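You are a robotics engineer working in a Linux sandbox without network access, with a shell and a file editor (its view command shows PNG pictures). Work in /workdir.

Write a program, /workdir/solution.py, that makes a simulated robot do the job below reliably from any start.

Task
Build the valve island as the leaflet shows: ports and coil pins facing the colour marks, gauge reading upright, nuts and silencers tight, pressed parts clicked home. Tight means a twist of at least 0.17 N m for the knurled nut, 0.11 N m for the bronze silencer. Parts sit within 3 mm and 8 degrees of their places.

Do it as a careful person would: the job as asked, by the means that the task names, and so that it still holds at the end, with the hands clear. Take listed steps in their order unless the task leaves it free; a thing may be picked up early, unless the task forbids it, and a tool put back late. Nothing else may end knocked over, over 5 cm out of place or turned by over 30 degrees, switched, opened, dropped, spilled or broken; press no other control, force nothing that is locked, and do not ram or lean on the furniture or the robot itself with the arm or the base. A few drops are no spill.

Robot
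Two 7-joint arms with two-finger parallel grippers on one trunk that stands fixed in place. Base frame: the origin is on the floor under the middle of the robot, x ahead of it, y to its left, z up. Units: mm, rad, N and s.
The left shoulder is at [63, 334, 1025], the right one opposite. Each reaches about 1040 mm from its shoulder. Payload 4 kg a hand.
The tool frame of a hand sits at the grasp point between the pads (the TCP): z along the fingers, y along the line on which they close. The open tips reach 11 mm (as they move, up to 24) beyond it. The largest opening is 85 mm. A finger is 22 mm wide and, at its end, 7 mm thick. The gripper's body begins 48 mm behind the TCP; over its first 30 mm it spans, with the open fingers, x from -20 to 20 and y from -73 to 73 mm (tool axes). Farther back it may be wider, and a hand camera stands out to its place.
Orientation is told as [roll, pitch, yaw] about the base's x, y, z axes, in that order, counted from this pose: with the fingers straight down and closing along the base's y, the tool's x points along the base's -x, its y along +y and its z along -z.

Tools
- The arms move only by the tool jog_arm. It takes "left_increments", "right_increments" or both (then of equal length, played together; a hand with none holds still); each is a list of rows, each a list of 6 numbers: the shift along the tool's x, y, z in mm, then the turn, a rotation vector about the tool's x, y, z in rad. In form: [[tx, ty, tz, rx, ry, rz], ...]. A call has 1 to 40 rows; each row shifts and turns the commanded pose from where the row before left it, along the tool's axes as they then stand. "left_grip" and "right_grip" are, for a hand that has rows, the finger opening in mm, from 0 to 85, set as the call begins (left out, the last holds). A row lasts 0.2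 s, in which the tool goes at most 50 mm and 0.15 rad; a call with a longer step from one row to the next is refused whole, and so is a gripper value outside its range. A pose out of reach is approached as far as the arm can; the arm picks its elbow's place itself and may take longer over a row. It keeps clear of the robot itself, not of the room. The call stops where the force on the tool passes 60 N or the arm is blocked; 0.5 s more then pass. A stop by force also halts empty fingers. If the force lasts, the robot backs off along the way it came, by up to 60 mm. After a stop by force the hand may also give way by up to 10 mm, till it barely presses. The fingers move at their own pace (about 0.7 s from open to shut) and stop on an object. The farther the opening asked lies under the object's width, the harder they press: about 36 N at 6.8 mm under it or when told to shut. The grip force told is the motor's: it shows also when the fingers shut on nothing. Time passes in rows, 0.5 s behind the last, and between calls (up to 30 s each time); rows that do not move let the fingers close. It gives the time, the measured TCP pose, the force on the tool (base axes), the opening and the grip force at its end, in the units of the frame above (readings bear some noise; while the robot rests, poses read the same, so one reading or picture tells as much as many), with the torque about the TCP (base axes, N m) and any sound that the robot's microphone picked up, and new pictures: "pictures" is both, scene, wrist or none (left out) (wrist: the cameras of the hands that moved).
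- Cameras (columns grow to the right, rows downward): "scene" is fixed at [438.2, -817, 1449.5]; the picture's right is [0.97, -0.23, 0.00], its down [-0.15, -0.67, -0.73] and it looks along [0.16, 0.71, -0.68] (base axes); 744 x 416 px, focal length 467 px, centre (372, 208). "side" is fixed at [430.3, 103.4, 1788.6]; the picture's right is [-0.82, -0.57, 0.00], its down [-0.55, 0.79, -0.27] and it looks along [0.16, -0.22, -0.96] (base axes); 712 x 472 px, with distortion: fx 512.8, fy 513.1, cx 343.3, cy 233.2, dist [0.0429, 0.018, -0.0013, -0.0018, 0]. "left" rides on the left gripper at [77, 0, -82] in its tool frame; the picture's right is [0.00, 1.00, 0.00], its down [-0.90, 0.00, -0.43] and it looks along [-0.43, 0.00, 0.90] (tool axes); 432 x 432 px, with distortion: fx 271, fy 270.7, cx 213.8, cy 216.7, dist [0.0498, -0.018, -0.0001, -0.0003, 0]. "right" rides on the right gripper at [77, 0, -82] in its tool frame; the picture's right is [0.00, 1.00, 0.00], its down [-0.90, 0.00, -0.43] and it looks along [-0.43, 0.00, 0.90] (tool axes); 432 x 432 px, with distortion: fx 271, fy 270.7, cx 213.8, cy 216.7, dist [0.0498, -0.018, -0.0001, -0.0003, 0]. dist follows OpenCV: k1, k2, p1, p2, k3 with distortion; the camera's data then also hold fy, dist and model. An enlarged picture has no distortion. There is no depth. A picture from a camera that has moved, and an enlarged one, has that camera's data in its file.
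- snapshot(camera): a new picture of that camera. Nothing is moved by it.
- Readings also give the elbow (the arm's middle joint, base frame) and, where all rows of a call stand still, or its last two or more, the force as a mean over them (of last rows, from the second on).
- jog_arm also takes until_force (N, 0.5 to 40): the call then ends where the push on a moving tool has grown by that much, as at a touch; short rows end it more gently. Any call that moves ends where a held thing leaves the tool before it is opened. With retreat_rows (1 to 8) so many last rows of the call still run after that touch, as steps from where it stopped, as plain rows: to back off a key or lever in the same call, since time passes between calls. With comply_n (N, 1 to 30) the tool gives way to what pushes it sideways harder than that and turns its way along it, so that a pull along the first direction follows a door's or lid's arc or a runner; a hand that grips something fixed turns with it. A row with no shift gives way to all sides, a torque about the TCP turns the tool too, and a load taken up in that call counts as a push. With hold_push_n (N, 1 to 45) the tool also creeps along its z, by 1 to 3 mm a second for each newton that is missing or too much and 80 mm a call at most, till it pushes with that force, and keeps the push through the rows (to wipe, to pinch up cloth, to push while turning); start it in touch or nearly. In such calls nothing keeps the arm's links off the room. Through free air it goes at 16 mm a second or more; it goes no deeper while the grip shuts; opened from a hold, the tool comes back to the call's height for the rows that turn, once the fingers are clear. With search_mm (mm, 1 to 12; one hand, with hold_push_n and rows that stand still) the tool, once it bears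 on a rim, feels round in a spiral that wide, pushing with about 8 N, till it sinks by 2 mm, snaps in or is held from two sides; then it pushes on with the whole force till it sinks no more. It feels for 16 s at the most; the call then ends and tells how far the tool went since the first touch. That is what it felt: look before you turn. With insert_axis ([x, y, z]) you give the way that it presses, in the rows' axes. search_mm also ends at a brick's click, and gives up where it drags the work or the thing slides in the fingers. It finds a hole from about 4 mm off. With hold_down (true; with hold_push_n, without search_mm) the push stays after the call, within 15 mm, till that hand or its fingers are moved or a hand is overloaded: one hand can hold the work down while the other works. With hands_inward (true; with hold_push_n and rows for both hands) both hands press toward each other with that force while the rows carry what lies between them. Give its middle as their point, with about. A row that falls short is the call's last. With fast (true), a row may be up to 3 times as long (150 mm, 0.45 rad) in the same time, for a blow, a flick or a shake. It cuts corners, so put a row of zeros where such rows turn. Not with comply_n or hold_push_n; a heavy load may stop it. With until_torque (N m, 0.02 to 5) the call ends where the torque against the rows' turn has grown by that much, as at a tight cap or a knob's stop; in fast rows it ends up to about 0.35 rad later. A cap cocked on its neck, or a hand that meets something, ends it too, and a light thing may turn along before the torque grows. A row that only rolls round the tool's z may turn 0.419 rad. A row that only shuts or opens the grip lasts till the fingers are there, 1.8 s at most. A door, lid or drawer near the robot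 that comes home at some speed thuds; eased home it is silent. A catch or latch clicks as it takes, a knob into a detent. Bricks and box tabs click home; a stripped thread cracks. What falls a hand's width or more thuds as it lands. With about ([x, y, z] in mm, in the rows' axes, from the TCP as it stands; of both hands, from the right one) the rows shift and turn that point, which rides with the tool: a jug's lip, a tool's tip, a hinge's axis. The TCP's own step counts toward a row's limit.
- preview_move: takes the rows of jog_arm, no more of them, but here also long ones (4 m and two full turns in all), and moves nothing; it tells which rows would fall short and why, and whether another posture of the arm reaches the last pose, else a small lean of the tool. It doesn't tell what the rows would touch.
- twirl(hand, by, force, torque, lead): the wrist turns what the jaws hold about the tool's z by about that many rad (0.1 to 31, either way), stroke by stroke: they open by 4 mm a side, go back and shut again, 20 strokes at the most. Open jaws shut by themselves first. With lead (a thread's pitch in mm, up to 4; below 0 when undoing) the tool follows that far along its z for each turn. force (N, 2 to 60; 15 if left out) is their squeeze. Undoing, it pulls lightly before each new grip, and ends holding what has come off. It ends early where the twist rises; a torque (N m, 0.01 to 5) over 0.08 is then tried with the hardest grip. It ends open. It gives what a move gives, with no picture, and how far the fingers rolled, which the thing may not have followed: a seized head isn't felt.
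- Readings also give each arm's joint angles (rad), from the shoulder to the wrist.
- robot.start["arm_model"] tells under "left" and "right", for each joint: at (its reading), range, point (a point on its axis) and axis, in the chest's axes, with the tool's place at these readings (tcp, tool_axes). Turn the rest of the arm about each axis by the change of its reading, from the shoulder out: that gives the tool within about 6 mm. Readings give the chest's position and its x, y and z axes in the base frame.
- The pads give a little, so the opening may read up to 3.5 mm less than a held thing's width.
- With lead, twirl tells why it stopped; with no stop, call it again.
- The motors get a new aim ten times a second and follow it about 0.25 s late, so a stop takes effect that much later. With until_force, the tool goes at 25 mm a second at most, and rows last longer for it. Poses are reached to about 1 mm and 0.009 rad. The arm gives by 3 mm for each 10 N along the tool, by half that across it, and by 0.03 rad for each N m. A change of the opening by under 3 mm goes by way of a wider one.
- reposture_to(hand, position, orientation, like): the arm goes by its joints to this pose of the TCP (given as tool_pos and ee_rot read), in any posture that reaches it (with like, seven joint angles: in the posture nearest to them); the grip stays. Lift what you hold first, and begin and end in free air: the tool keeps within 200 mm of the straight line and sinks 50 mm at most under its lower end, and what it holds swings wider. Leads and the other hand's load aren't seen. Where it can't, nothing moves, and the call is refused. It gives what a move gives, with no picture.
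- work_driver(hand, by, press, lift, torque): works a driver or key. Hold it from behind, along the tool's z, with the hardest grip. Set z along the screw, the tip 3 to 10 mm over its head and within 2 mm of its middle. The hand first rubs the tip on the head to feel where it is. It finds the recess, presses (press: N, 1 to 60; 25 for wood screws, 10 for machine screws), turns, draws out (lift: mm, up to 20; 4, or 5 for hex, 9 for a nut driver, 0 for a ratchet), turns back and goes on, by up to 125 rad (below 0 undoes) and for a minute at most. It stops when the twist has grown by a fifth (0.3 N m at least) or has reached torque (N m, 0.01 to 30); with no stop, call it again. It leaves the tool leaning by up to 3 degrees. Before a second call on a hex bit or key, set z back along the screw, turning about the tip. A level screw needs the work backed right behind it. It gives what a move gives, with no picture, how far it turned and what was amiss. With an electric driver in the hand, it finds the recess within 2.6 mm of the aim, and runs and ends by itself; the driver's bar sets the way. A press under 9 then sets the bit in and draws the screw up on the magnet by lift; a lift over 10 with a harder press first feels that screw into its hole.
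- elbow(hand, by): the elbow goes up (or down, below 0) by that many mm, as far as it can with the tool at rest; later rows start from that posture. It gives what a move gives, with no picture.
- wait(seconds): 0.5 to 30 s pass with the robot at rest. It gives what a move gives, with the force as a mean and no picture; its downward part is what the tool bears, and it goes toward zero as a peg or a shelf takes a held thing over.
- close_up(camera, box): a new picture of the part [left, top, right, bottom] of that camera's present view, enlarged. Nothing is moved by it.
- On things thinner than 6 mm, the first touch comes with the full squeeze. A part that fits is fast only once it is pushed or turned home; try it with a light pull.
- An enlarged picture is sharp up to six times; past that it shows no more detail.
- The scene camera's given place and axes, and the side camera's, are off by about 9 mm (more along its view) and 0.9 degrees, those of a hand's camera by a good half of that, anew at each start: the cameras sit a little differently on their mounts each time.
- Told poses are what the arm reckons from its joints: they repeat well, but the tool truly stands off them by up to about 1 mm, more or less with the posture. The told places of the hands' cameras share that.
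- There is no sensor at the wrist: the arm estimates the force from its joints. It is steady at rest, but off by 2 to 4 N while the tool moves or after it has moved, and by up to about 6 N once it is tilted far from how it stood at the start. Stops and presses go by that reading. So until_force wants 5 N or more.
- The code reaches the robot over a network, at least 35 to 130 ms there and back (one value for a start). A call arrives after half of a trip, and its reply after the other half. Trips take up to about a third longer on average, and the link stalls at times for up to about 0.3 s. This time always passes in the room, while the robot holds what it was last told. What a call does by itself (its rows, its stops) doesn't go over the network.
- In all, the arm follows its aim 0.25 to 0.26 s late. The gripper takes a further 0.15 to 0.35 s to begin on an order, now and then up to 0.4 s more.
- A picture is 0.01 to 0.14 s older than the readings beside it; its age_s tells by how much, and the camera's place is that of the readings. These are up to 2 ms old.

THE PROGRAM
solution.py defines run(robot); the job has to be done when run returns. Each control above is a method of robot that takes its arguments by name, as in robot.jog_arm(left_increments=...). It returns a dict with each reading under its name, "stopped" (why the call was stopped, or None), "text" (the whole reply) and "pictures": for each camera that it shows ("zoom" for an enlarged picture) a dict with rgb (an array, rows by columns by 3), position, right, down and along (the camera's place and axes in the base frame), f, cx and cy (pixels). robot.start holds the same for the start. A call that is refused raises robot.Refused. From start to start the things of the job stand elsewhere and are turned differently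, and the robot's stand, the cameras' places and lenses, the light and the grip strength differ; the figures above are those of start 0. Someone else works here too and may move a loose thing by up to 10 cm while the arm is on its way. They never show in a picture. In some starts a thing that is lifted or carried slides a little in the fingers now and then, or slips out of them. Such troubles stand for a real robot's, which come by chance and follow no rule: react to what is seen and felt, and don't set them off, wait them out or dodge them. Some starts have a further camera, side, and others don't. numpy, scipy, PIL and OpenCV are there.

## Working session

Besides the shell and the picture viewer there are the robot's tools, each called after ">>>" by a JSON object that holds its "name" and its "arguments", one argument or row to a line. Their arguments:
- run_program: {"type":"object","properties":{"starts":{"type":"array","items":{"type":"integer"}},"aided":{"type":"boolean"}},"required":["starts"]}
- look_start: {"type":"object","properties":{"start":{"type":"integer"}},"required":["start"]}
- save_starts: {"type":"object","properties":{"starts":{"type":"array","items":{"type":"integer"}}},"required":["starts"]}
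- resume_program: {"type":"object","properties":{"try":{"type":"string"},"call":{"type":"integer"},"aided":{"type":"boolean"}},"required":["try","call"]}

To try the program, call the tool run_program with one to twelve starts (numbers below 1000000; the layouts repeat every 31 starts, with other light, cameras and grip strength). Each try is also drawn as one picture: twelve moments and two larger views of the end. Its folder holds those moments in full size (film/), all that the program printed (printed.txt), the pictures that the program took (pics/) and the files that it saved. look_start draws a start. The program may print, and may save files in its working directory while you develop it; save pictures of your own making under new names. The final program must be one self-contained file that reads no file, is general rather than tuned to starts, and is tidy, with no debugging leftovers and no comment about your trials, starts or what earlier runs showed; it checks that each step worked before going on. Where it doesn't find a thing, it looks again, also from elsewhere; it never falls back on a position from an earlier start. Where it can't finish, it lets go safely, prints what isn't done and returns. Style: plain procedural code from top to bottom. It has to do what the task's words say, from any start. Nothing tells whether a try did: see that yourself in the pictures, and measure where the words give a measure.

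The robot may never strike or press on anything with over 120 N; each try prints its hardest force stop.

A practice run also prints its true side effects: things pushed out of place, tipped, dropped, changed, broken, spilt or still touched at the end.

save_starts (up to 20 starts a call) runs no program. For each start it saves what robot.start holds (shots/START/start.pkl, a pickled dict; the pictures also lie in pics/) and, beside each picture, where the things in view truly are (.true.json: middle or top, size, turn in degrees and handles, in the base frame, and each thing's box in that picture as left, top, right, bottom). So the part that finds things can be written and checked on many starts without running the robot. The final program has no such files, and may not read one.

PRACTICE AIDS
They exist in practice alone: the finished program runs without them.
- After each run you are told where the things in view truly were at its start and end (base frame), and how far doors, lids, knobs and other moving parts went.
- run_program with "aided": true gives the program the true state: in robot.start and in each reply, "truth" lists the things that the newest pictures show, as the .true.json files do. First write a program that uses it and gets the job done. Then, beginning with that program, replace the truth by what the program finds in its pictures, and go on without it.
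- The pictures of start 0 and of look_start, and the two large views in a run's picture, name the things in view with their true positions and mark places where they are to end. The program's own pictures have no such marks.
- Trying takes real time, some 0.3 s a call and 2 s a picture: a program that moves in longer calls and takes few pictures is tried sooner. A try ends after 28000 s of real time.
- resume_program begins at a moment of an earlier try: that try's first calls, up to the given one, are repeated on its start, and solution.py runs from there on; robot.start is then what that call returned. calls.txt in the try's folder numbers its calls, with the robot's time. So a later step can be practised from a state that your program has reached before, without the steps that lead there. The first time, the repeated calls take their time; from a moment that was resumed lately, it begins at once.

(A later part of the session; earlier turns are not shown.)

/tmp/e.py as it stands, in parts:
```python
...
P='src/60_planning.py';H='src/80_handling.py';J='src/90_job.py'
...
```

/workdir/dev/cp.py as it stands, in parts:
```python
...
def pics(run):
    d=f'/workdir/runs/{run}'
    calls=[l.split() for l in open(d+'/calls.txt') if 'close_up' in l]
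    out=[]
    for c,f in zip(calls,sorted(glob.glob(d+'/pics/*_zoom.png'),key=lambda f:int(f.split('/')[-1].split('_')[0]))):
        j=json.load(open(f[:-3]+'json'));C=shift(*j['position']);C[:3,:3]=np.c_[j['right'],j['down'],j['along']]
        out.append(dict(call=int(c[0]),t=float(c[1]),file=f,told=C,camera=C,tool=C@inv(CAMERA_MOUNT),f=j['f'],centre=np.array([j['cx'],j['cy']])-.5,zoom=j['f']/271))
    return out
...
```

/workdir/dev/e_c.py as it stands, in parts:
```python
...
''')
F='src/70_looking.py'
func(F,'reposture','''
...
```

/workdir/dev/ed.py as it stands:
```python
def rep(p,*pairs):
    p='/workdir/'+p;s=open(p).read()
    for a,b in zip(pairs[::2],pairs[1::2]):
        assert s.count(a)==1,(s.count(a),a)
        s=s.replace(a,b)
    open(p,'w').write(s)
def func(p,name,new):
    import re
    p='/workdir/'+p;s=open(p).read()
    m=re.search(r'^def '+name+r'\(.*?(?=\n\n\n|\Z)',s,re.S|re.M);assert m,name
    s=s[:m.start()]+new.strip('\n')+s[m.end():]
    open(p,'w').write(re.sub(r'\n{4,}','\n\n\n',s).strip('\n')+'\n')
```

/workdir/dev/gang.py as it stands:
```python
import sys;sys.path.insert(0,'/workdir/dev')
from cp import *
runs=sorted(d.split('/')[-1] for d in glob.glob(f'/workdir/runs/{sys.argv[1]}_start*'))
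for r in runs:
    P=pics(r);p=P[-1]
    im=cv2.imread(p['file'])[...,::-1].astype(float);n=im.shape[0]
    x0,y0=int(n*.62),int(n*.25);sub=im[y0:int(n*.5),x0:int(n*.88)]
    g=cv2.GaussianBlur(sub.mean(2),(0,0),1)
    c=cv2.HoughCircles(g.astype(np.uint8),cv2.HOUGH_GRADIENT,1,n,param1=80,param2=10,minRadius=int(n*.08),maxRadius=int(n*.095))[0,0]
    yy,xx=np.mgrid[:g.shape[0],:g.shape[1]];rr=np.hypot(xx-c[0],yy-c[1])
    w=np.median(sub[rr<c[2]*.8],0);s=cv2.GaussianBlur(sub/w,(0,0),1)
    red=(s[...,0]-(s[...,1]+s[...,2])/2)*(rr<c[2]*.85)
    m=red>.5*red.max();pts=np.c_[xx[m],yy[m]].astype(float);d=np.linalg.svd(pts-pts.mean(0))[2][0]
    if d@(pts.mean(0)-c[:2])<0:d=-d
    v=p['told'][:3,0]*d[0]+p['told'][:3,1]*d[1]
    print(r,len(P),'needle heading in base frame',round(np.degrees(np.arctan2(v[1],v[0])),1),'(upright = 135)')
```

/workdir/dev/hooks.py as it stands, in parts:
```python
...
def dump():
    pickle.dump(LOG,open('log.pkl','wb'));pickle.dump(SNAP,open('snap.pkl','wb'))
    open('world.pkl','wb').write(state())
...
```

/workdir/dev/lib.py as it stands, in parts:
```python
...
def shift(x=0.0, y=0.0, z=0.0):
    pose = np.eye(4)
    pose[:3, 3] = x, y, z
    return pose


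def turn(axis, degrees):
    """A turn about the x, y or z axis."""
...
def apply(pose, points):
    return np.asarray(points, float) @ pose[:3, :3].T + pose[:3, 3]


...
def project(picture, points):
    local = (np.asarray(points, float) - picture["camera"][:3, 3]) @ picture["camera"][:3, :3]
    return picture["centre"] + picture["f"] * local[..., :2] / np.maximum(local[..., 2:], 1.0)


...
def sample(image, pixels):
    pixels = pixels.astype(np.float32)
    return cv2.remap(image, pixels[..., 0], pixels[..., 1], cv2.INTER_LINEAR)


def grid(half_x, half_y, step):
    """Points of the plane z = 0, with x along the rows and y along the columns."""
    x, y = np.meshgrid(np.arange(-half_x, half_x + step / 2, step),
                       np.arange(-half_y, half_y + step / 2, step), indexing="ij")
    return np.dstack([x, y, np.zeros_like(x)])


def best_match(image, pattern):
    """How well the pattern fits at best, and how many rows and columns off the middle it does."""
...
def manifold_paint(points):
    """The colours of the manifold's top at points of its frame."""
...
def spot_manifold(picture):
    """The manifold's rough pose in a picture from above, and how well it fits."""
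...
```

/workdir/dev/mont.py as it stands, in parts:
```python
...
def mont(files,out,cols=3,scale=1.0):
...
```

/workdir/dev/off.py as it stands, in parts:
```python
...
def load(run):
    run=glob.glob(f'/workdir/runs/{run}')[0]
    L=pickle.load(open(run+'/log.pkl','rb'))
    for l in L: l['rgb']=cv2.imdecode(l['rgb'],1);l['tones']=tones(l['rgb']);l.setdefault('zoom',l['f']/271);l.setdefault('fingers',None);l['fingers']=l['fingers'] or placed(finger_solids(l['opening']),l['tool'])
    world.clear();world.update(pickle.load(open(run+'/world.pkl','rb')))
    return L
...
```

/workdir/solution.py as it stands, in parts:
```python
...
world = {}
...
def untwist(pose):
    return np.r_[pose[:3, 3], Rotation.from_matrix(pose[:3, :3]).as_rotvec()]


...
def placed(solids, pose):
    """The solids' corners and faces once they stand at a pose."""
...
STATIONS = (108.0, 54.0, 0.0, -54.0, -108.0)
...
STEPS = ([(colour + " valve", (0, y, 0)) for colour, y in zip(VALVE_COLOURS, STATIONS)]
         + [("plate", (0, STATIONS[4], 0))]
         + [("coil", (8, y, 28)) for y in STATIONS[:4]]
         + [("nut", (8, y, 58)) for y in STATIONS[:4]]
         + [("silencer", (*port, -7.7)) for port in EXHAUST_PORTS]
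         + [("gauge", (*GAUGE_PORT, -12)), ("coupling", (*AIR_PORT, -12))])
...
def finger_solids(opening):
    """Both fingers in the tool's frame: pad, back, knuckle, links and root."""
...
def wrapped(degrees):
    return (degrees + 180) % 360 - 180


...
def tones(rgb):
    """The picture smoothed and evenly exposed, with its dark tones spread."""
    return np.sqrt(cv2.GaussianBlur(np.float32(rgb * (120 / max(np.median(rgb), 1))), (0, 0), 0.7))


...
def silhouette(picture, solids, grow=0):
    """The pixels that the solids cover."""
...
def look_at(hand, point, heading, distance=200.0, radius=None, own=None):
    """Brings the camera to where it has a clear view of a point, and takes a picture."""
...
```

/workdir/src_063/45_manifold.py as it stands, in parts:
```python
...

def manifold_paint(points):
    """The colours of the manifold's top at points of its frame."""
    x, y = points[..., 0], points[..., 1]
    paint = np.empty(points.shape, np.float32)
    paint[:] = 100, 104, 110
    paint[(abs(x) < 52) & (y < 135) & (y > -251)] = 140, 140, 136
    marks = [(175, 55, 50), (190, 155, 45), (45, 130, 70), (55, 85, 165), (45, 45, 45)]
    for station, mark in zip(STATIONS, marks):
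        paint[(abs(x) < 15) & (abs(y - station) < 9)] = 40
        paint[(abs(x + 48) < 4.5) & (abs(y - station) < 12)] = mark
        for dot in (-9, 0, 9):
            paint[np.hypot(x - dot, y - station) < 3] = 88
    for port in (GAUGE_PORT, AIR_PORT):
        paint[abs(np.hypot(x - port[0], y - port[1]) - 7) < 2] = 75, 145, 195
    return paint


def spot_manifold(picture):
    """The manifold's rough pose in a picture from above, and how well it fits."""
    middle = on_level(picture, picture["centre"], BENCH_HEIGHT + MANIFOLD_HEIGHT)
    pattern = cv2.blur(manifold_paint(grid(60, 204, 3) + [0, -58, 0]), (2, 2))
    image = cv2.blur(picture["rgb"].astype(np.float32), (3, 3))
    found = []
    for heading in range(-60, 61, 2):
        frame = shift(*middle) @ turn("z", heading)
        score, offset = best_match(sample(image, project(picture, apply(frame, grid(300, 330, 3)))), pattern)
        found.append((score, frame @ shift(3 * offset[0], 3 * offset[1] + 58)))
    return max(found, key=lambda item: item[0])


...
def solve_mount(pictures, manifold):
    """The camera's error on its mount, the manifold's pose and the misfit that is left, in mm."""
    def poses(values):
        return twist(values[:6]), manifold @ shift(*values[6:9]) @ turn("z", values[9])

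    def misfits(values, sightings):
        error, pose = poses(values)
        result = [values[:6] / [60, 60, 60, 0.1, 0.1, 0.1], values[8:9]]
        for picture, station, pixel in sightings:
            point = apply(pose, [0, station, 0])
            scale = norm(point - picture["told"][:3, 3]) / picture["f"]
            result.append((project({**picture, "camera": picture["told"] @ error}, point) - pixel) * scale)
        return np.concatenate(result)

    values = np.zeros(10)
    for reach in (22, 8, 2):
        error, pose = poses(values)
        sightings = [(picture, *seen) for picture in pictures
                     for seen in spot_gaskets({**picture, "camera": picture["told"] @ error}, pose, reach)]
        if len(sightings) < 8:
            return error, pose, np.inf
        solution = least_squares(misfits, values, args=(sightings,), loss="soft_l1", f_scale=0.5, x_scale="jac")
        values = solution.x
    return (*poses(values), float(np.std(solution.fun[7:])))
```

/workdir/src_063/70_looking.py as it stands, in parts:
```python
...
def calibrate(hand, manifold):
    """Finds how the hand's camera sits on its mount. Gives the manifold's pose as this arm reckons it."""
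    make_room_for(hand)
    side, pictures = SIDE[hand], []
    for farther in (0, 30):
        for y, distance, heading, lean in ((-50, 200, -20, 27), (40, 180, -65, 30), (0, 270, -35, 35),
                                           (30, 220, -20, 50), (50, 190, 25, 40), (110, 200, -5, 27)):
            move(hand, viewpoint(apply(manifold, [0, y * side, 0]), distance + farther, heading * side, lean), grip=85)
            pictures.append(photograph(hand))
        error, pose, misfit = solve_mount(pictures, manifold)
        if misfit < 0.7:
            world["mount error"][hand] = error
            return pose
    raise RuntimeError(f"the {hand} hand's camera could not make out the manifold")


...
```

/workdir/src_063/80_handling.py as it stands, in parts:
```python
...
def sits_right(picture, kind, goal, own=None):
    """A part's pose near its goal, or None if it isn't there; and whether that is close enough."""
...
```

```bash
cd /workdir && cat > dev/al.py <<'EOF'
import sys;sys.path.insert(0,'/workdir/dev')
from cp import *
runs=[d.split('/')[-1] for b in '016 019 021 028 029 034 036 050 054 058 059 063 064 065'.split() for d in sorted(glob.glob(f'/workdir/runs/{b}_start*'))]
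def first(r,i=0):
    p=pics(r)[i];return dict(p,rgb=cv2.imread(p['file'])[...,::-1].copy())
def score_at(p,pose):
    pattern = cv2.blur(manifold_paint(grid(60, 204, 3) + [0, -58, 0]), (2, 2))
    image = cv2.blur(p["rgb"].astype(np.float32), (3, 3))
    return max(best_match(sample(image,project(p,apply(pose@turn('z',h),grid(72,216,3)+[0,-58,0]))),pattern)[0] for h in (-2,0,2))
if __name__=='__main__':
    out={}
    for r in runs:
        p=first(r);s,pose=spot_manifold(p)
        out[r]=(s,pose,[score_at(p,pose@shift(y=d)) for d in (-54,0,54)])
    pickle.dump(out,open('/workdir/dev/al.pkl','wb'))
    for r,(s,pose,a) in sorted(out.items(),key=lambda kv:kv[1][2][1]-max(kv[1][2][0],kv[1][2][2]))[:14]: print(r,round(s,2),pose[:2,3].round(),np.round(a,2))
    print(len(out),np.percentile([v[0] for v in out.values()],[0,5,50,100]))
    print(sorted({int(round((v[1][1,3]+26)/50))*50-26 for v in out.values()}))
EOF
time python3 dev/al.py; python3 - <<'EOF'
import sys;sys.path.insert(0,'/workdir/dev')
from al import *
mont([cv2.resize(first('065_start496029',i)['rgb'],(500,500),interpolation=cv2.INTER_AREA) for i in (0,3,7)],'/workdir/pics/a.png',3)
EOF
```

```text
Traceback (most recent call last):
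  File "/workdir/dev/al.py", line 13, in <module>
    p=first(r);s,pose=spot_manifold(p)
  File "/workdir/dev/al.py", line 5, in first
    p=pics(r)[i];return dict(p,rgb=cv2.imread(p['file'])[...,::-1].copy())
      ~~~~~~~^^^
IndexError: list index out of range

real	0m57.556s
user	0m55.592s
sys	0m0.871s
```

View /workdir/pics/a.png

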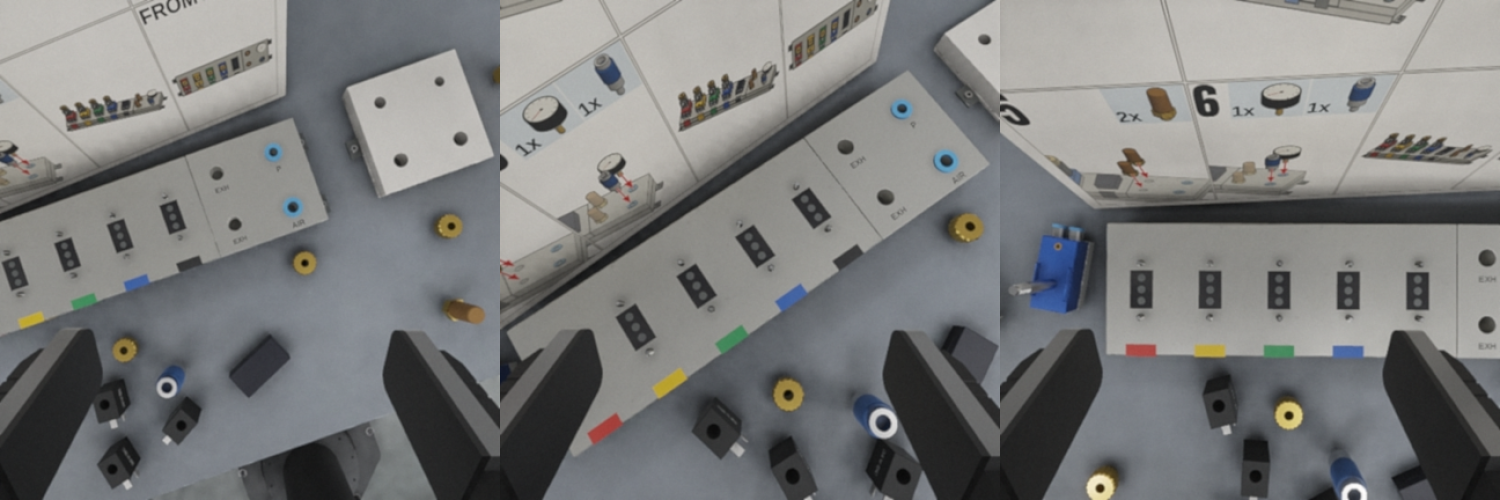

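```bash
cd /workdir && sed -i "s/^runs=\[d.split('\/')\[-1\] for b in\(.*\)\]$/runs=[d.split('\/')[-1] for b in\1 if len(glob.glob(d+'\/pics\/*zoom.png'))>20]/" dev/al.py && (time python3 dev/al.py) 2>&1 | grep -v '^$\|user\|sys'; sed -n 1,40p src/50_finding.py; sed -n 1,30p src/20_models.py
```

```text
059_start646 0.55 [666. -81.] [0.23 0.58 0.55]
036_start29 0.46 [715. 119.] [0.43 0.46 0.29]
054_start277 0.5 [709. 121.] [0.47 0.51 0.31]
059_start649 0.48 [721. 116.] [0.43 0.48 0.31]
050_start215 0.48 [707. 118.] [0.41 0.48 0.31]
036_start26 0.58 [667. -79.] [0.23 0.59 0.53]
065_start496029 0.44 [717.  79.] [0.28 0.44 0.36]
058_start330 0.56 [610.  25.] [0.46 0.56 0.39]
050_start201 0.51 [622.  76.] [0.4  0.51 0.31]
063_start937 0.62 [705. -30.] [0.41 0.63 0.51]
036_start654320 0.54 [673.  86.] [0.42 0.55 0.33]
019_start17 0.51 [619.  21.] [0.39 0.52 0.32]
019_start20 0.62 [621.  19.] [0.49 0.62 0.4 ]
059_start645 0.56 [606.  27.] [0.44 0.57 0.38]
163 [0.44 0.52 0.73 0.88]
[-76, -26, 24, 74, 124]
real	1m49.067s
# ---------------------------------------------------------------- finding the things

LEAST_SCORE = 0.22
SURE_SCORE = 0.34
GUESSES = {"standing": 12, "lying": 40, "propped": 80}      # how many poses are tried on a patch of colour


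def find_leaflet(pictures):
    """The leaflet's pose: where its white margin stands out most from what is round it."""
    foot = [[[0, y, z] for z in (5, -3)] for y in range(-200, 201, 20)]
    sides = [[[0, side * y, z] for y in (207.5, 212.5)] for side in (-1, 1) for z in range(8, 70, 6)]
    pictures = [picture for picture in pictures if apply(inv(world["bench"]), picture["camera"][:3, 3])[0] > -100]
    best = world["bench"] @ shift(100, -52, -MANIFOLD_HEIGHT)
    for pairs, spans, step in ((foot, (51, 0, 75), 3), (foot + sides, (3, 160, 3), 3),
                               (foot + sides, (6, 6, 12), 3), (foot + sides, (3, 3, 3), 1)):
        xs, ys, angles = (np.arange(-span, span + 1, step) for span in spans)
        poses = [best @ shift(x, y) @ turn("z", angle / 5) for x in xs for y in ys for angle in angles]
        points = np.array([apply(pose @ turn("y", LEAFLET_LEAN), pairs) for pose in poses])
        contrast = np.zeros(len(poses))
        for picture in pictures:
            inside, outside = (sample(picture["tones"].mean(2), project(picture, points[:, :, k])) for k in (0, 1))
            contrast += np.sum(np.clip(inside - outside, -1, 3) * (inside * outside > 10), 1)
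        best = poses[contrast.argmax()]
    return best @ turn("y", LEAFLET_LEAN)


def fixtures():
    return placed([MANIFOLD, BLOCK], world["bench"]) + placed([LEAFLET], world["leaflet"])


def screens_near(point, own=None):
    """What may stand between a camera and a part at this point."""
    near = [part for part in world["parts"] if part is not own and norm(part["pose"][:3, 3] - point) < 130]
    return fixtures() + [body for part in near for body in solids_of(part)[:4]]


def solids_of(part):
    return placed(SOLIDS[part["kind"]], part["pose"])


# ---------------------------------------------------------------- the things

# The manifold's frame lies on its top at the middle station; x points away from the colour marks.
BENCH_HEIGHT = 740.0
MANIFOLD_HEIGHT = 36.0
STATIONS = (108.0, 54.0, 0.0, -54.0, -108.0)
EXHAUST_PORTS = ((26.0, -162.0), (-26.0, -162.0))
GAUGE_PORT = (26.0, -220.0)
AIR_PORT = (-30.0, -220.0)
VALVE_COLOURS = ("red", "yellow", "green", "blue")


# A part's frame lies under its middle or bore, and is turned like the manifold's once it is fitted.
def valve_solids(colour):
    solids = [box(-30, 30, -15, 15, 0, 9.5), box(-29.7, 29.7, -14.7, 14.7, 9.5, 27.8, colour),
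              drum(4.5, 4.5, 28, 58, at=shift(8)), drum(4, 4, 58, 69.5, at=shift(8)),
              drum(3, 3, 27.8, 28, at=shift(-23.3))]
    for side in (-1, 1):
        port = shift(0, 7 * side, 18) @ turn("y", -90)
        solids += [drum(5, 5, 30, 37.3, at=port), drum(5, 5, 37.3, 39.3, at=port),
                   box(-8, 20, 13 * side - 1.2, 13 * side + 1.2, 27.8, 30, colour)]
    return solids


def silencer_solids(collar):
    cone = drum(9.5, 8.5, 17, 42.4, "bronze")
    cone["edges"][cone["edges"][:, 2] > 42, -1] = True       # its top is rounded off
    return [cone, collar, drum(6.3, 6.3, 0, 8, "yellow")]
```

```bash
cd /workdir && grep -n "def .*colour\|def .*hue\|HUE" src/*.py; grep -n "def colour_masks" -B8 -A28 src/*.py | cut -d- -f3-; cat dev/ed.py
```

```text
src/10_geometry.py:37:def solid(lower, upper, colour, smooth=False):
src/10_geometry.py:57:def box(x0, x1, y0, y1, z0, z1, colour=None):
src/10_geometry.py:62:def drum(r0, r1, z0, z1, colour=None, at=np.eye(4), sides=24):
src/20_models.py:14:def valve_solids(colour):
src/50_finding.py:41:def colour_maps(picture):
src/50_finding.py:111:def key_colour(kind, pose):
def rep(p,*pairs):
    p='/workdir/'+p;s=open(p).read()
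    for a,b in zip(pairs[::2],pairs[1::2]):
        assert s.count(a)==1,(s.count(a),a)
        s=s.replace(a,b)
    open(p,'w').write(s)
def func(p,name,new):
    import re
    p='/workdir/'+p;s=open(p).read()
    m=re.search(r'^def '+name+r'\(.*?(?=\n\n\n|\Z)',s,re.S|re.M);assert m,name
    s=s[:m.start()]+new.strip('\n')+s[m.end():]
    open(p,'w').write(re.sub(r'\n{4,}','\n\n\n',s).strip('\n')+'\n')
```

```bash
cd /workdir && sed -n 41,66p src/50_finding.py; grep -n "colour_maps" src/*.py
```

```text
def colour_maps(picture):
    """For each colour of the parts: 1 where it shows, 0 where not, 1/2 where a fixed thing has it too."""
    bench, leaflet, zoom = world["bench"], world["leaflet"], picture["zoom"]
    fingers = silhouette(picture, picture["fingers"], 7 * zoom)
    pale = silhouette(picture, fixtures() + placed([LEAFLET_FOOT], leaflet), 2 * zoom)
    elsewhere = ~silhouette(picture, placed([BENCH], bench))
    elsewhere = cv2.dilate(elsewhere.astype(np.uint8), disc(5)) > 0
    printed = silhouette(picture, placed([LEAFLET_PRINT], leaflet))
    marks, rings, gaskets = (silhouette(picture, placed(solids, bench), 2 * zoom) for solids in MANIFOLD_PAINTED)
    known = {"black": marks | gaskets | fingers, "blue": marks | rings}

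    rgb = picture["tones"] ** 2
    bare = ~(fingers | pale | elsewhere)
    rgb = rgb / np.median(rgb[bare] if bare.sum() > 2000 else rgb[~fingers], 0) * np.float32([0.96, 1.0, 1.06])
    hue, saturation, value = cv2.split(cv2.cvtColor(rgb, cv2.COLOR_RGB2HSV))
    bare = np.float32(bare & (saturation < 0.25) & (value > 0.7) & (value < 1.8))
    window = (int(91 * zoom),) * 2
    value /= (cv2.blur(value * bare, window) + 0.02) / (cv2.blur(bare, window) + 0.02)
    shows = {"white": (value > 1.22) & (saturation < 0.2),
             "red": (abs(wrapped(hue)) < 16) & (saturation > 0.35),
             "bronze": (hue > 18) & (hue < 40) & (saturation > 0.25),
             "yellow": (hue >= 40) & (hue < 70) & (saturation > 0.2),
             "green": (hue > 110) & (hue < 175) & (saturation > 0.27),
             "blue": (hue > 205) & (hue < 240) & (saturation > 0.35),
             "black": np.clip((0.72 - value) / 0.33, 0, 1.1) * (saturation < 0.3)}
    known["white"] = pale & ~rimmed_discs(value, picture["f"] / (picture["camera"][2, 3] - BENCH_HEIGHT - 50))
src/50_finding.py:41:def colour_maps(picture):
src/50_finding.py:242:    maps = colour_maps(picture)
```

```bash
cd /workdir && python3 - <<'EOF'
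import sys;sys.path.insert(0,'dev')
from ed import *
rep('src/45_manifold.py',
'''def manifold_paint(points):''','''MARK_COLOURS = np.float32([(175, 55, 50), (190, 155, 45), (45, 130, 70), (55, 85, 165), (45, 45, 45)])


def manifold_paint(points):''',
'''    marks = [(175, 55, 50), (190, 155, 45), (45, 130, 70), (55, 85, 165), (45, 45, 45)]
    for station, mark in zip(STATIONS, marks):''','''    for station, mark in zip(STATIONS, MARK_COLOURS):''',
'''    image = cv2.blur(picture["rgb"].astype(np.float32), (3, 3))
''','''    image = cv2.blur(picture["rgb"].astype(np.float32), (3, 3))
    image -= np.median(image, (0, 1))       # so that what is out of view or hidden counts as a middling tone
    image[silhouette(picture, picture["fingers"], 7)] = 0
''',
'''    return (*poses(values), float(np.std(solution.fun[7:])))
''','''    return (*poses(values), float(np.std(solution.fun[7:])))


def marks_seen(pictures, error, manifold):
    """How many of the valves' colour marks show, in one picture or another, where the manifold's pose has them."""
    points = apply(manifold, [[[-48, station, 0] for station in STATIONS[:4]]])
    colours = [sample(picture["tones"], project({**picture, "camera": picture["told"] @ error}, points))
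               / np.median(picture["tones"], (0, 1)) for picture in pictures]
    hue, saturation, _ = cv2.split(cv2.cvtColor(np.vstack([MARK_COLOURS[None, :4], np.vstack(colours) ** 2]),
                                                cv2.COLOR_RGB2HSV))
    return int(np.any((abs(wrapped(hue[1:] - hue[0])) < 20) & (saturation[1:] > 0.25), 0).sum())
''')
rep('src/70_looking.py',
'''        if misfit < 0.7:
            world["mount error"][hand] = error
            return pose
''','''        for station in STATIONS:        # the gaskets are all alike: only the marks tell which is which
            if misfit < 0.7 and marks_seen(pictures, error, pose @ shift(y=station)) >= 3:
                world["mount error"][hand] = error
                return pose @ shift(y=station)
''')
EOF
grep -n "def silhouette" -A14 src/*.py | cut -d- -f3-; ./mk.sh; cp solution.py /tmp/new.py; cp solution_064.py solution.py
cat > dev/al2.py <<'EOF'
import sys;sys.path.insert(0,'/workdir/dev')
from al import *
old=pickle.load(open('/workdir/dev/al.pkl','rb'))
def ful(p):
    rgb=cv2.imread(p['file'])[...,::-1].copy();return dict(p,rgb=rgb,tones=tones(rgb),fingers=placed(finger_solids(85),p['tool']))
def score_at(p,pose):
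    pattern = cv2.blur(manifold_paint(grid(60, 204, 3) + [0, -58, 0]), (2, 2))
    image = cv2.blur(p["rgb"].astype(np.float32), (3, 3));image-=np.median(image,(0,1));image[silhouette(p,p['fingers'],7)]=0
    return max(best_match(sample(image,project(p,apply(pose@turn('z',h),grid(72,216,3)+[0,-58,0]))),pattern)[0] for h in (-2,0,2))
if sys.argv[1]=='spot':
    out={}
    for r in runs:
        p=ful(pics(r)[0]);s,pose=spot_manifold(p);out[r]=(s,pose,[score_at(p,pose@shift(y=d)) for d in (-54,0,54)])
        if norm(pose[:3,3]-old[r][1][:3,3])>5 or abs(untwist(inv(pose)@old[r][1])[5])>.05: print('moved',r,old[r][1][:2,3],pose[:2,3],round(s,2))
    for r,(s,pose,a) in sorted(out.items(),key=lambda kv:kv[1][2][1]-max(kv[1][2][0],kv[1][2][2]))[:6]: print(r,round(s,2),pose[:2,3].round(),np.round(a,2))
    print(len(out),np.percentile([v[0] for v in out.values()],[0,5,50,100]))
else:
    from collections import Counter
    C=Counter()
    for r in runs:
        f=glob.glob(f'/workdir/runs/{r}/world.pkl');P=pics(r)
        if not f and r[:3]!='065': continue
        for hand,ps in (('left',P[1:7]),('right',P[11:17])):
            ps=[ful(p) for p in ps]
            if f: W=pickle.load(open(f[0],'rb'));e,pose=W['mount error'][hand],W['manifold'][hand]
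            else: e,pose,_=solve_mount(ps,old[r][1])
            k=tuple(marks_seen(ps,e,pose@shift(y=y)) for y in STATIONS);C[k]+=1
            if k!=(0,0,4,0,0): print(r,hand,k)
    print(C)
EOF
(OMP_NUM_THREADS=1 python3 dev/al2.py spot > /tmp/spot.txt 2>&1 &) ; time OMP_NUM_THREADS=1 python3 dev/al2.py marks | tail -20; sleep 20; cat /tmp/spot.txt
```

```text
src/42_edges.py:3:def silhouette(picture, solids, grow=0):
    """The pixels that the solids cover."""
    mask = np.zeros(picture["rgb"].shape[:2], np.uint8)
    for body in solids:
        corners = body["corners"]
        depth = apply(inv(picture["camera"]), corners)[:, 2] - 10
        if depth.min() < 0:
            cuts = [a + (b - a) * da / (da - db) for a, da in zip(corners, depth) if da > 0
                    for b, db in zip(corners, depth) if db < 0]
            corners = np.vstack([corners[depth > 0], *cuts])
        if len(corners):
            hull = cv2.convexHull(np.round(16 * project(picture, corners)).astype(np.int32))
            cv2.fillConvexPoly(mask, hull, 1, cv2.LINE_8, 4)
    return cv2.dilate(mask, disc(grow)) > 0

029_start127 left (0, 1, 4, 0, 0)
029_start127 right (0, 1, 4, 0, 0)
050_start220 left (0, 1, 4, 0, 0)
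050_start220 right (0, 1, 4, 0, 0)
054_start251 left (0, 1, 4, 0, 0)
054_start251 right (0, 1, 4, 0, 0)
063_start933 left (0, 1, 4, 0, 0)
063_start933 right (0, 1, 4, 0, 0)
065_start496029 left (0, 4, 0, 0, 0)
065_start496029 right (0, 4, 0, 0, 0)
Counter({(0, 0, 4, 0, 0): 244, (0, 1, 4, 0, 0): 8, (0, 4, 0, 0, 0): 2})
moved 065_start496029 [717.37  78.63] [715.83 132.28] 0.61
065_start496029 0.61 [716. 132.] [0.5  0.61 0.44]
063_start937 0.61 [705. -30.] [0.43 0.62 0.51]
054_start263 0.53 [612.  74.] [0.33 0.54 0.41]
029_start134 0.66 [668. -29.] [0.47 0.67 0.52]
058_start330 0.64 [609.  25.] [0.46 0.65 0.5 ]
016_start42 0.69 [670. -29.] [0.44 0.7  0.54]
163 [0.53 0.61 0.75 0.88]
real	1m57.453s
user	1m50.339s
sys	0m3.586s
```

```bash
cd /workdir; cat > dev/ins.py <<'EOF'
import sys;sys.path.insert(0,'/workdir/dev')
from cp import *
def ful(p,e=np.eye(4)):
    rgb=cv2.imread(p['file'])[...,::-1].copy();return dict(p,rgb=rgb,tones=tones(rgb),camera=p['told']@e,fingers=placed(finger_solids(85),p['tool']))
log=[];lib.note=lambda *a:log.append(a)
for r in sys.argv[1:]:
    P=pics(r);m=spot_manifold(ful(P[0]))[1];e,M,_=solve_mount([ful(p) for p in P[1:7]],m)
    world.update(bench=M,leaflet=M@shift(120,-52,-36)@turn('y',15),parts=[dict(kind=k,place=pl,fitted=True,pose=M@shift(*pl)) for k,pl in STEPS])
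    for p,y in zip(P[-3:-1],(81,-27)):
        p=ful(p,e)
        for part in world['parts']:
            if abs(part['place'][1]-y)<65:
                pose,ok=sits_right(p,part['kind'],part['pose'],part)
                if 'valve' in part['kind']: print(r[9:],log[-1][1],round(log[-1][2],2),*log[-1][3:],ok)
EOF
python3 dev/ins.py 065_start496022 065_start496023 064_start1254; python3 dev/cp.py 065_start496022 650 660 500; sed -n '/^def look_at/,/^def /p' src/70_looking.py | tail -14; sed -n '/^def fit_load/,/^def /p' src/80_handling.py | tail -22
```

```text
496022 red valve 0.67 [-0.74  0.43  1.07] [ 2.23  1.26 -0.36] True
496022 yellow valve 0.45 [-0.68 -2.81 -0.43] [-1.59  0.49 -4.57] True
496022 green valve 0.54 [-0.54  0.83 -0.27] [-0.39  0.74  2.13] True
496022 blue valve 0.58 [-0.63 -0.96  0.59] [-1.49  1.12 -0.57] True
496023 red valve 0.57 [-0.92  0.51  0.45] [0.24 1.13 0.65] True
496023 yellow valve 0.48 [-0.78 -1.69 -0.05] [-0.49  0.48 -2.19] True
496023 green valve 0.55 [-1.    0.22  0.14] [-0.99  0.97  1.93] True
496023 blue valve 0.58 [-1.06 -0.85  0.98] [-2.31  1.41 -0.01] True
1254 red valve 0.53 [-0.8   1.86  0.41] [3.16 1.22 0.77] True
1254 yellow valve 0.49 [-0.74 -0.49 -0.44] [ 0.83  0.42 -1.54] True
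1254 green valve 0.49 [-0.25  0.58 -0.23] [-0.75  1.    2.51] True
1254 blue valve 0.68 [-0.38 -0.85  0.64] [-2.48  1.22 -0.14] True
653 1104.5 [626.  55. 896.] 0/30 1.6
656 1106.6 [626. -53. 896.] 0/30 1.6
660 1112.9 [ 626. -198.  895.] -0/30 1.7
               for farther in (0, 50, 100)]
    views = np.array([viewpoint(point, distance + farther, heading + turned, lean)
                      for turned, lean, farther in choices])
    costs = np.array([abs(turned) / 25 + abs(lean - 27) / 12 + farther / 40 for turned, lean, farther in choices])
    costs += 0.5 * strain(hand, views, 0) + 3 * crowding(shift(z=-15) @ views, 85)
    screens = screens_near(point, own)
    targets = point + np.array([[9, 9, 3], [9, -9, 3], [-9, 9, 3], [-9, -9, 3]])
    plans = [{"cost": cost + 2 * hidden(targets, (view @ CAMERA_MOUNT)[:3, 3], screens).sum(), "hand": hand,
              "course": [view]} for view, cost in zip(views, costs) if np.isfinite(cost)]
    for plan in easiest(plans, 8):
        if can_reach(hand, plan["course"]):
            travel(hand, *plan["course"], 85)
            break
    return photograph(hand) if radius is None else photograph(hand, point, radius)
    if kind in THREADS:
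        start_thread(hand, goal)
        fast = screw_home(hand, THREADS[kind], goal) >= THREADS[kind]["twist"]
    elif kind == "coil":
        fast = False
        ease_off(hand, world["load"]["free force"])
        let_go(hand, opening, 50)
    else:
        press_home(goal, opening)
        fast = world["clicked"]
    hand = working_hand()
    picture = look_at(hand, apply(goal, middle_of(kind)), heading_of(tool_pose(hand)), 180, 55)
    pose, right = sits_right(picture, kind, goal)
    if pose is None and not fast:
        return False
    if kind in THREADS and not fast:
        world["faults"].append(f"a {kind} did not stand the twist asked for")
    elif not (right if kind == "coil" else fast):
        add_part(kind, pose, False)
        return False
    add_part(kind, world["bench"] @ shift(*place), True)["place"] = place
    return True
```

View /workdir/pics/m.png

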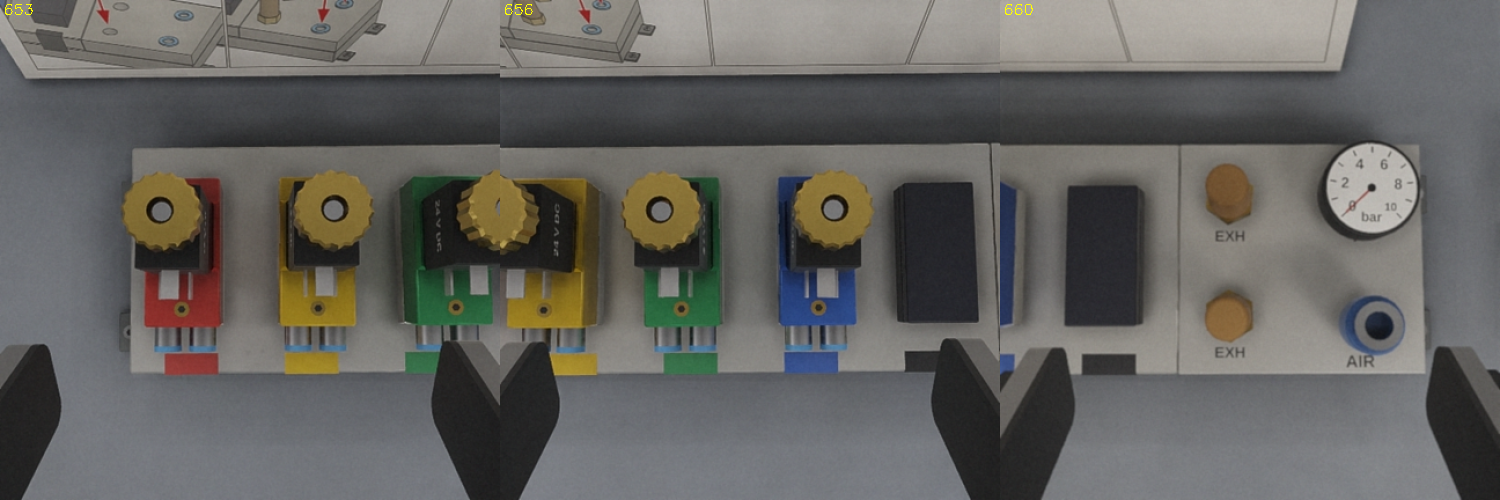

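```bash
cd /workdir && python3 - <<'EOF'
import sys;sys.path.insert(0,'dev')
from ed import *
func('src/90_job.py','inspect','''
def inspect():
    """Looks the finished island over, a doubtful part twice, and notes the parts that are not at their places."""
    for hand, y in (("left", 81), ("left", -27), ("right", -170)):
        manifold = world["manifold"][hand]
        picture = look_at(hand, apply(manifold, [0, y, 30]), 0, 200, 100)
        for part in [part for part in world["parts"] if part["fitted"] and abs(part["place"][1] - y) < 65]:
            kind, goal = part["kind"], manifold @ shift(*part["place"])
            if not sits_right(picture, kind, goal, part)[1]:
                closer = look_at(hand, apply(manifold, [0, part["place"][1], 30]), 0, 200, 65)
                if not sits_right(closer, kind, goal, part)[1]:
                    world["faults"].append(f"a {kind} was not seen to sit right")
''')
EOF
./mk.sh && cp solution.py solution_066.py && rm -rf src_066 && cp -r src src_066 && diff solution_064.py solution.py; awk 'length>120' solution.py | wc -l
python3 - <<'EOF'
import sys;sys.path.insert(0,'/workdir/dev');sys.argv=['x','065_start496022']
exec(open('/workdir/dev/ins.py').read())
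world.update(manifold={'left':M,'right':M},faults=[])
asked=[]
def stub(hand,point,*a): asked.append((hand,point.round(),a));return ful(P[-3],e)
lib.look_at=stub;inspect();print(len(asked),asked[:3],len(world['faults']))
EOF
```

```text
591a592,594
> MARK_COLOURS = np.float32([(175, 55, 50), (190, 155, 45), (45, 130, 70), (55, 85, 165), (45, 45, 45)])
> 
> 
598,599c601
<     marks = [(175, 55, 50), (190, 155, 45), (45, 130, 70), (55, 85, 165), (45, 45, 45)]
<     for station, mark in zip(STATIONS, marks):
---
>     for station, mark in zip(STATIONS, MARK_COLOURS):
613a616,617
>     image -= np.median(image, (0, 1))       # so that what is out of view or hidden counts as a middling tone
>     image[silhouette(picture, picture["fingers"], 7)] = 0
661a666,675
> def marks_seen(pictures, error, manifold):
>     """How many of the valves' colour marks show, in one picture or another, where the manifold's pose has them."""
>     points = apply(manifold, [[[-48, station, 0] for station in STATIONS[:4]]])
>     colours = [sample(picture["tones"], project({**picture, "camera": picture["told"] @ error}, points))
>                / np.median(picture["tones"], (0, 1)) for picture in pictures]
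>     hue, saturation, _ = cv2.split(cv2.cvtColor(np.vstack([MARK_COLOURS[None, :4], np.vstack(colours) ** 2]),
>                                                 cv2.COLOR_RGB2HSV))
>     return int(np.any((abs(wrapped(hue[1:] - hue[0])) < 20) & (saturation[1:] > 0.25), 0).sum())
> 
> 
1562,1564c1576,1579
<         if misfit < 0.7:
<             world["mount error"][hand] = error
<             return pose
---
>         for station in STATIONS:        # the gaskets are all alike: only the marks tell which is which
>             if misfit < 0.7 and marks_seen(pictures, error, pose @ shift(y=station)) >= 3:
>                 world["mount error"][hand] = error
>                 return pose @ shift(y=station)
2205c2220
<     """Looks the finished island over once more, and notes the parts that are not at their places."""
---
>     """Looks the finished island over, a doubtful part twice, and notes the parts that are not at their places."""
2209,2212c2224,2229
<         for part in world["parts"]:
<             if part["fitted"] and abs(part["place"][1] - y) < 65:
<                 if not sits_right(picture, part["kind"], manifold @ shift(*part["place"]), part)[1]:
<                     world["faults"].append(f"a {part['kind']} was not seen to sit right")
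---
>         for part in [part for part in world["parts"] if part["fitted"] and abs(part["place"][1] - y) < 65]:
>             kind, goal = part["kind"], manifold @ shift(*part["place"])
>             if not sits_right(picture, kind, goal, part)[1]:
>                 closer = look_at(hand, apply(manifold, [0, part["place"][1], 30]), 0, 200, 65)
>                 if not sits_right(closer, kind, goal, part)[1]:
>                     world["faults"].append(f"a {kind} was not seen to sit right")
0
496022 red valve 0.67 [-0.74  0.43  1.07] [ 2.23  1.26 -0.36] True
496022 yellow valve 0.45 [-0.68 -2.81 -0.43] [-1.59  0.49 -4.57] True
496022 green valve 0.54 [-0.54  0.83 -0.27] [-0.39  0.74  2.13] True
496022 blue valve 0.58 [-0.63 -0.96  0.59] [-1.49  1.12 -0.57] True
11 [('left', array([668.,  56., 806.]), (0, 200, 100)), ('left', array([668., -52., 806.]), (0, 200, 100)), ('left', array([668., -79., 806.]), (0, 200, 65))] 8
```

```bash
cd /workdir && sed -i 's/^for r in runs:$/for r in [r for r in runs if r[9:] not in sys.argv[2:]]:/' dev/gang.py && python3 dev/gang.py 065 496029 | awk '{printf "%s %s; ",substr($1,10),$8}'; cmp solution.py solution_066.py && echo ready
```

```text
496004 137.7; 496010 133.5; 496016 134.3; 496022 133.6; 496023 133.2; 496024 132.9; 496025 135.1; 496026 135.6; 496027 133.1; 496028 134.0; 496030 133.8; ready
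```

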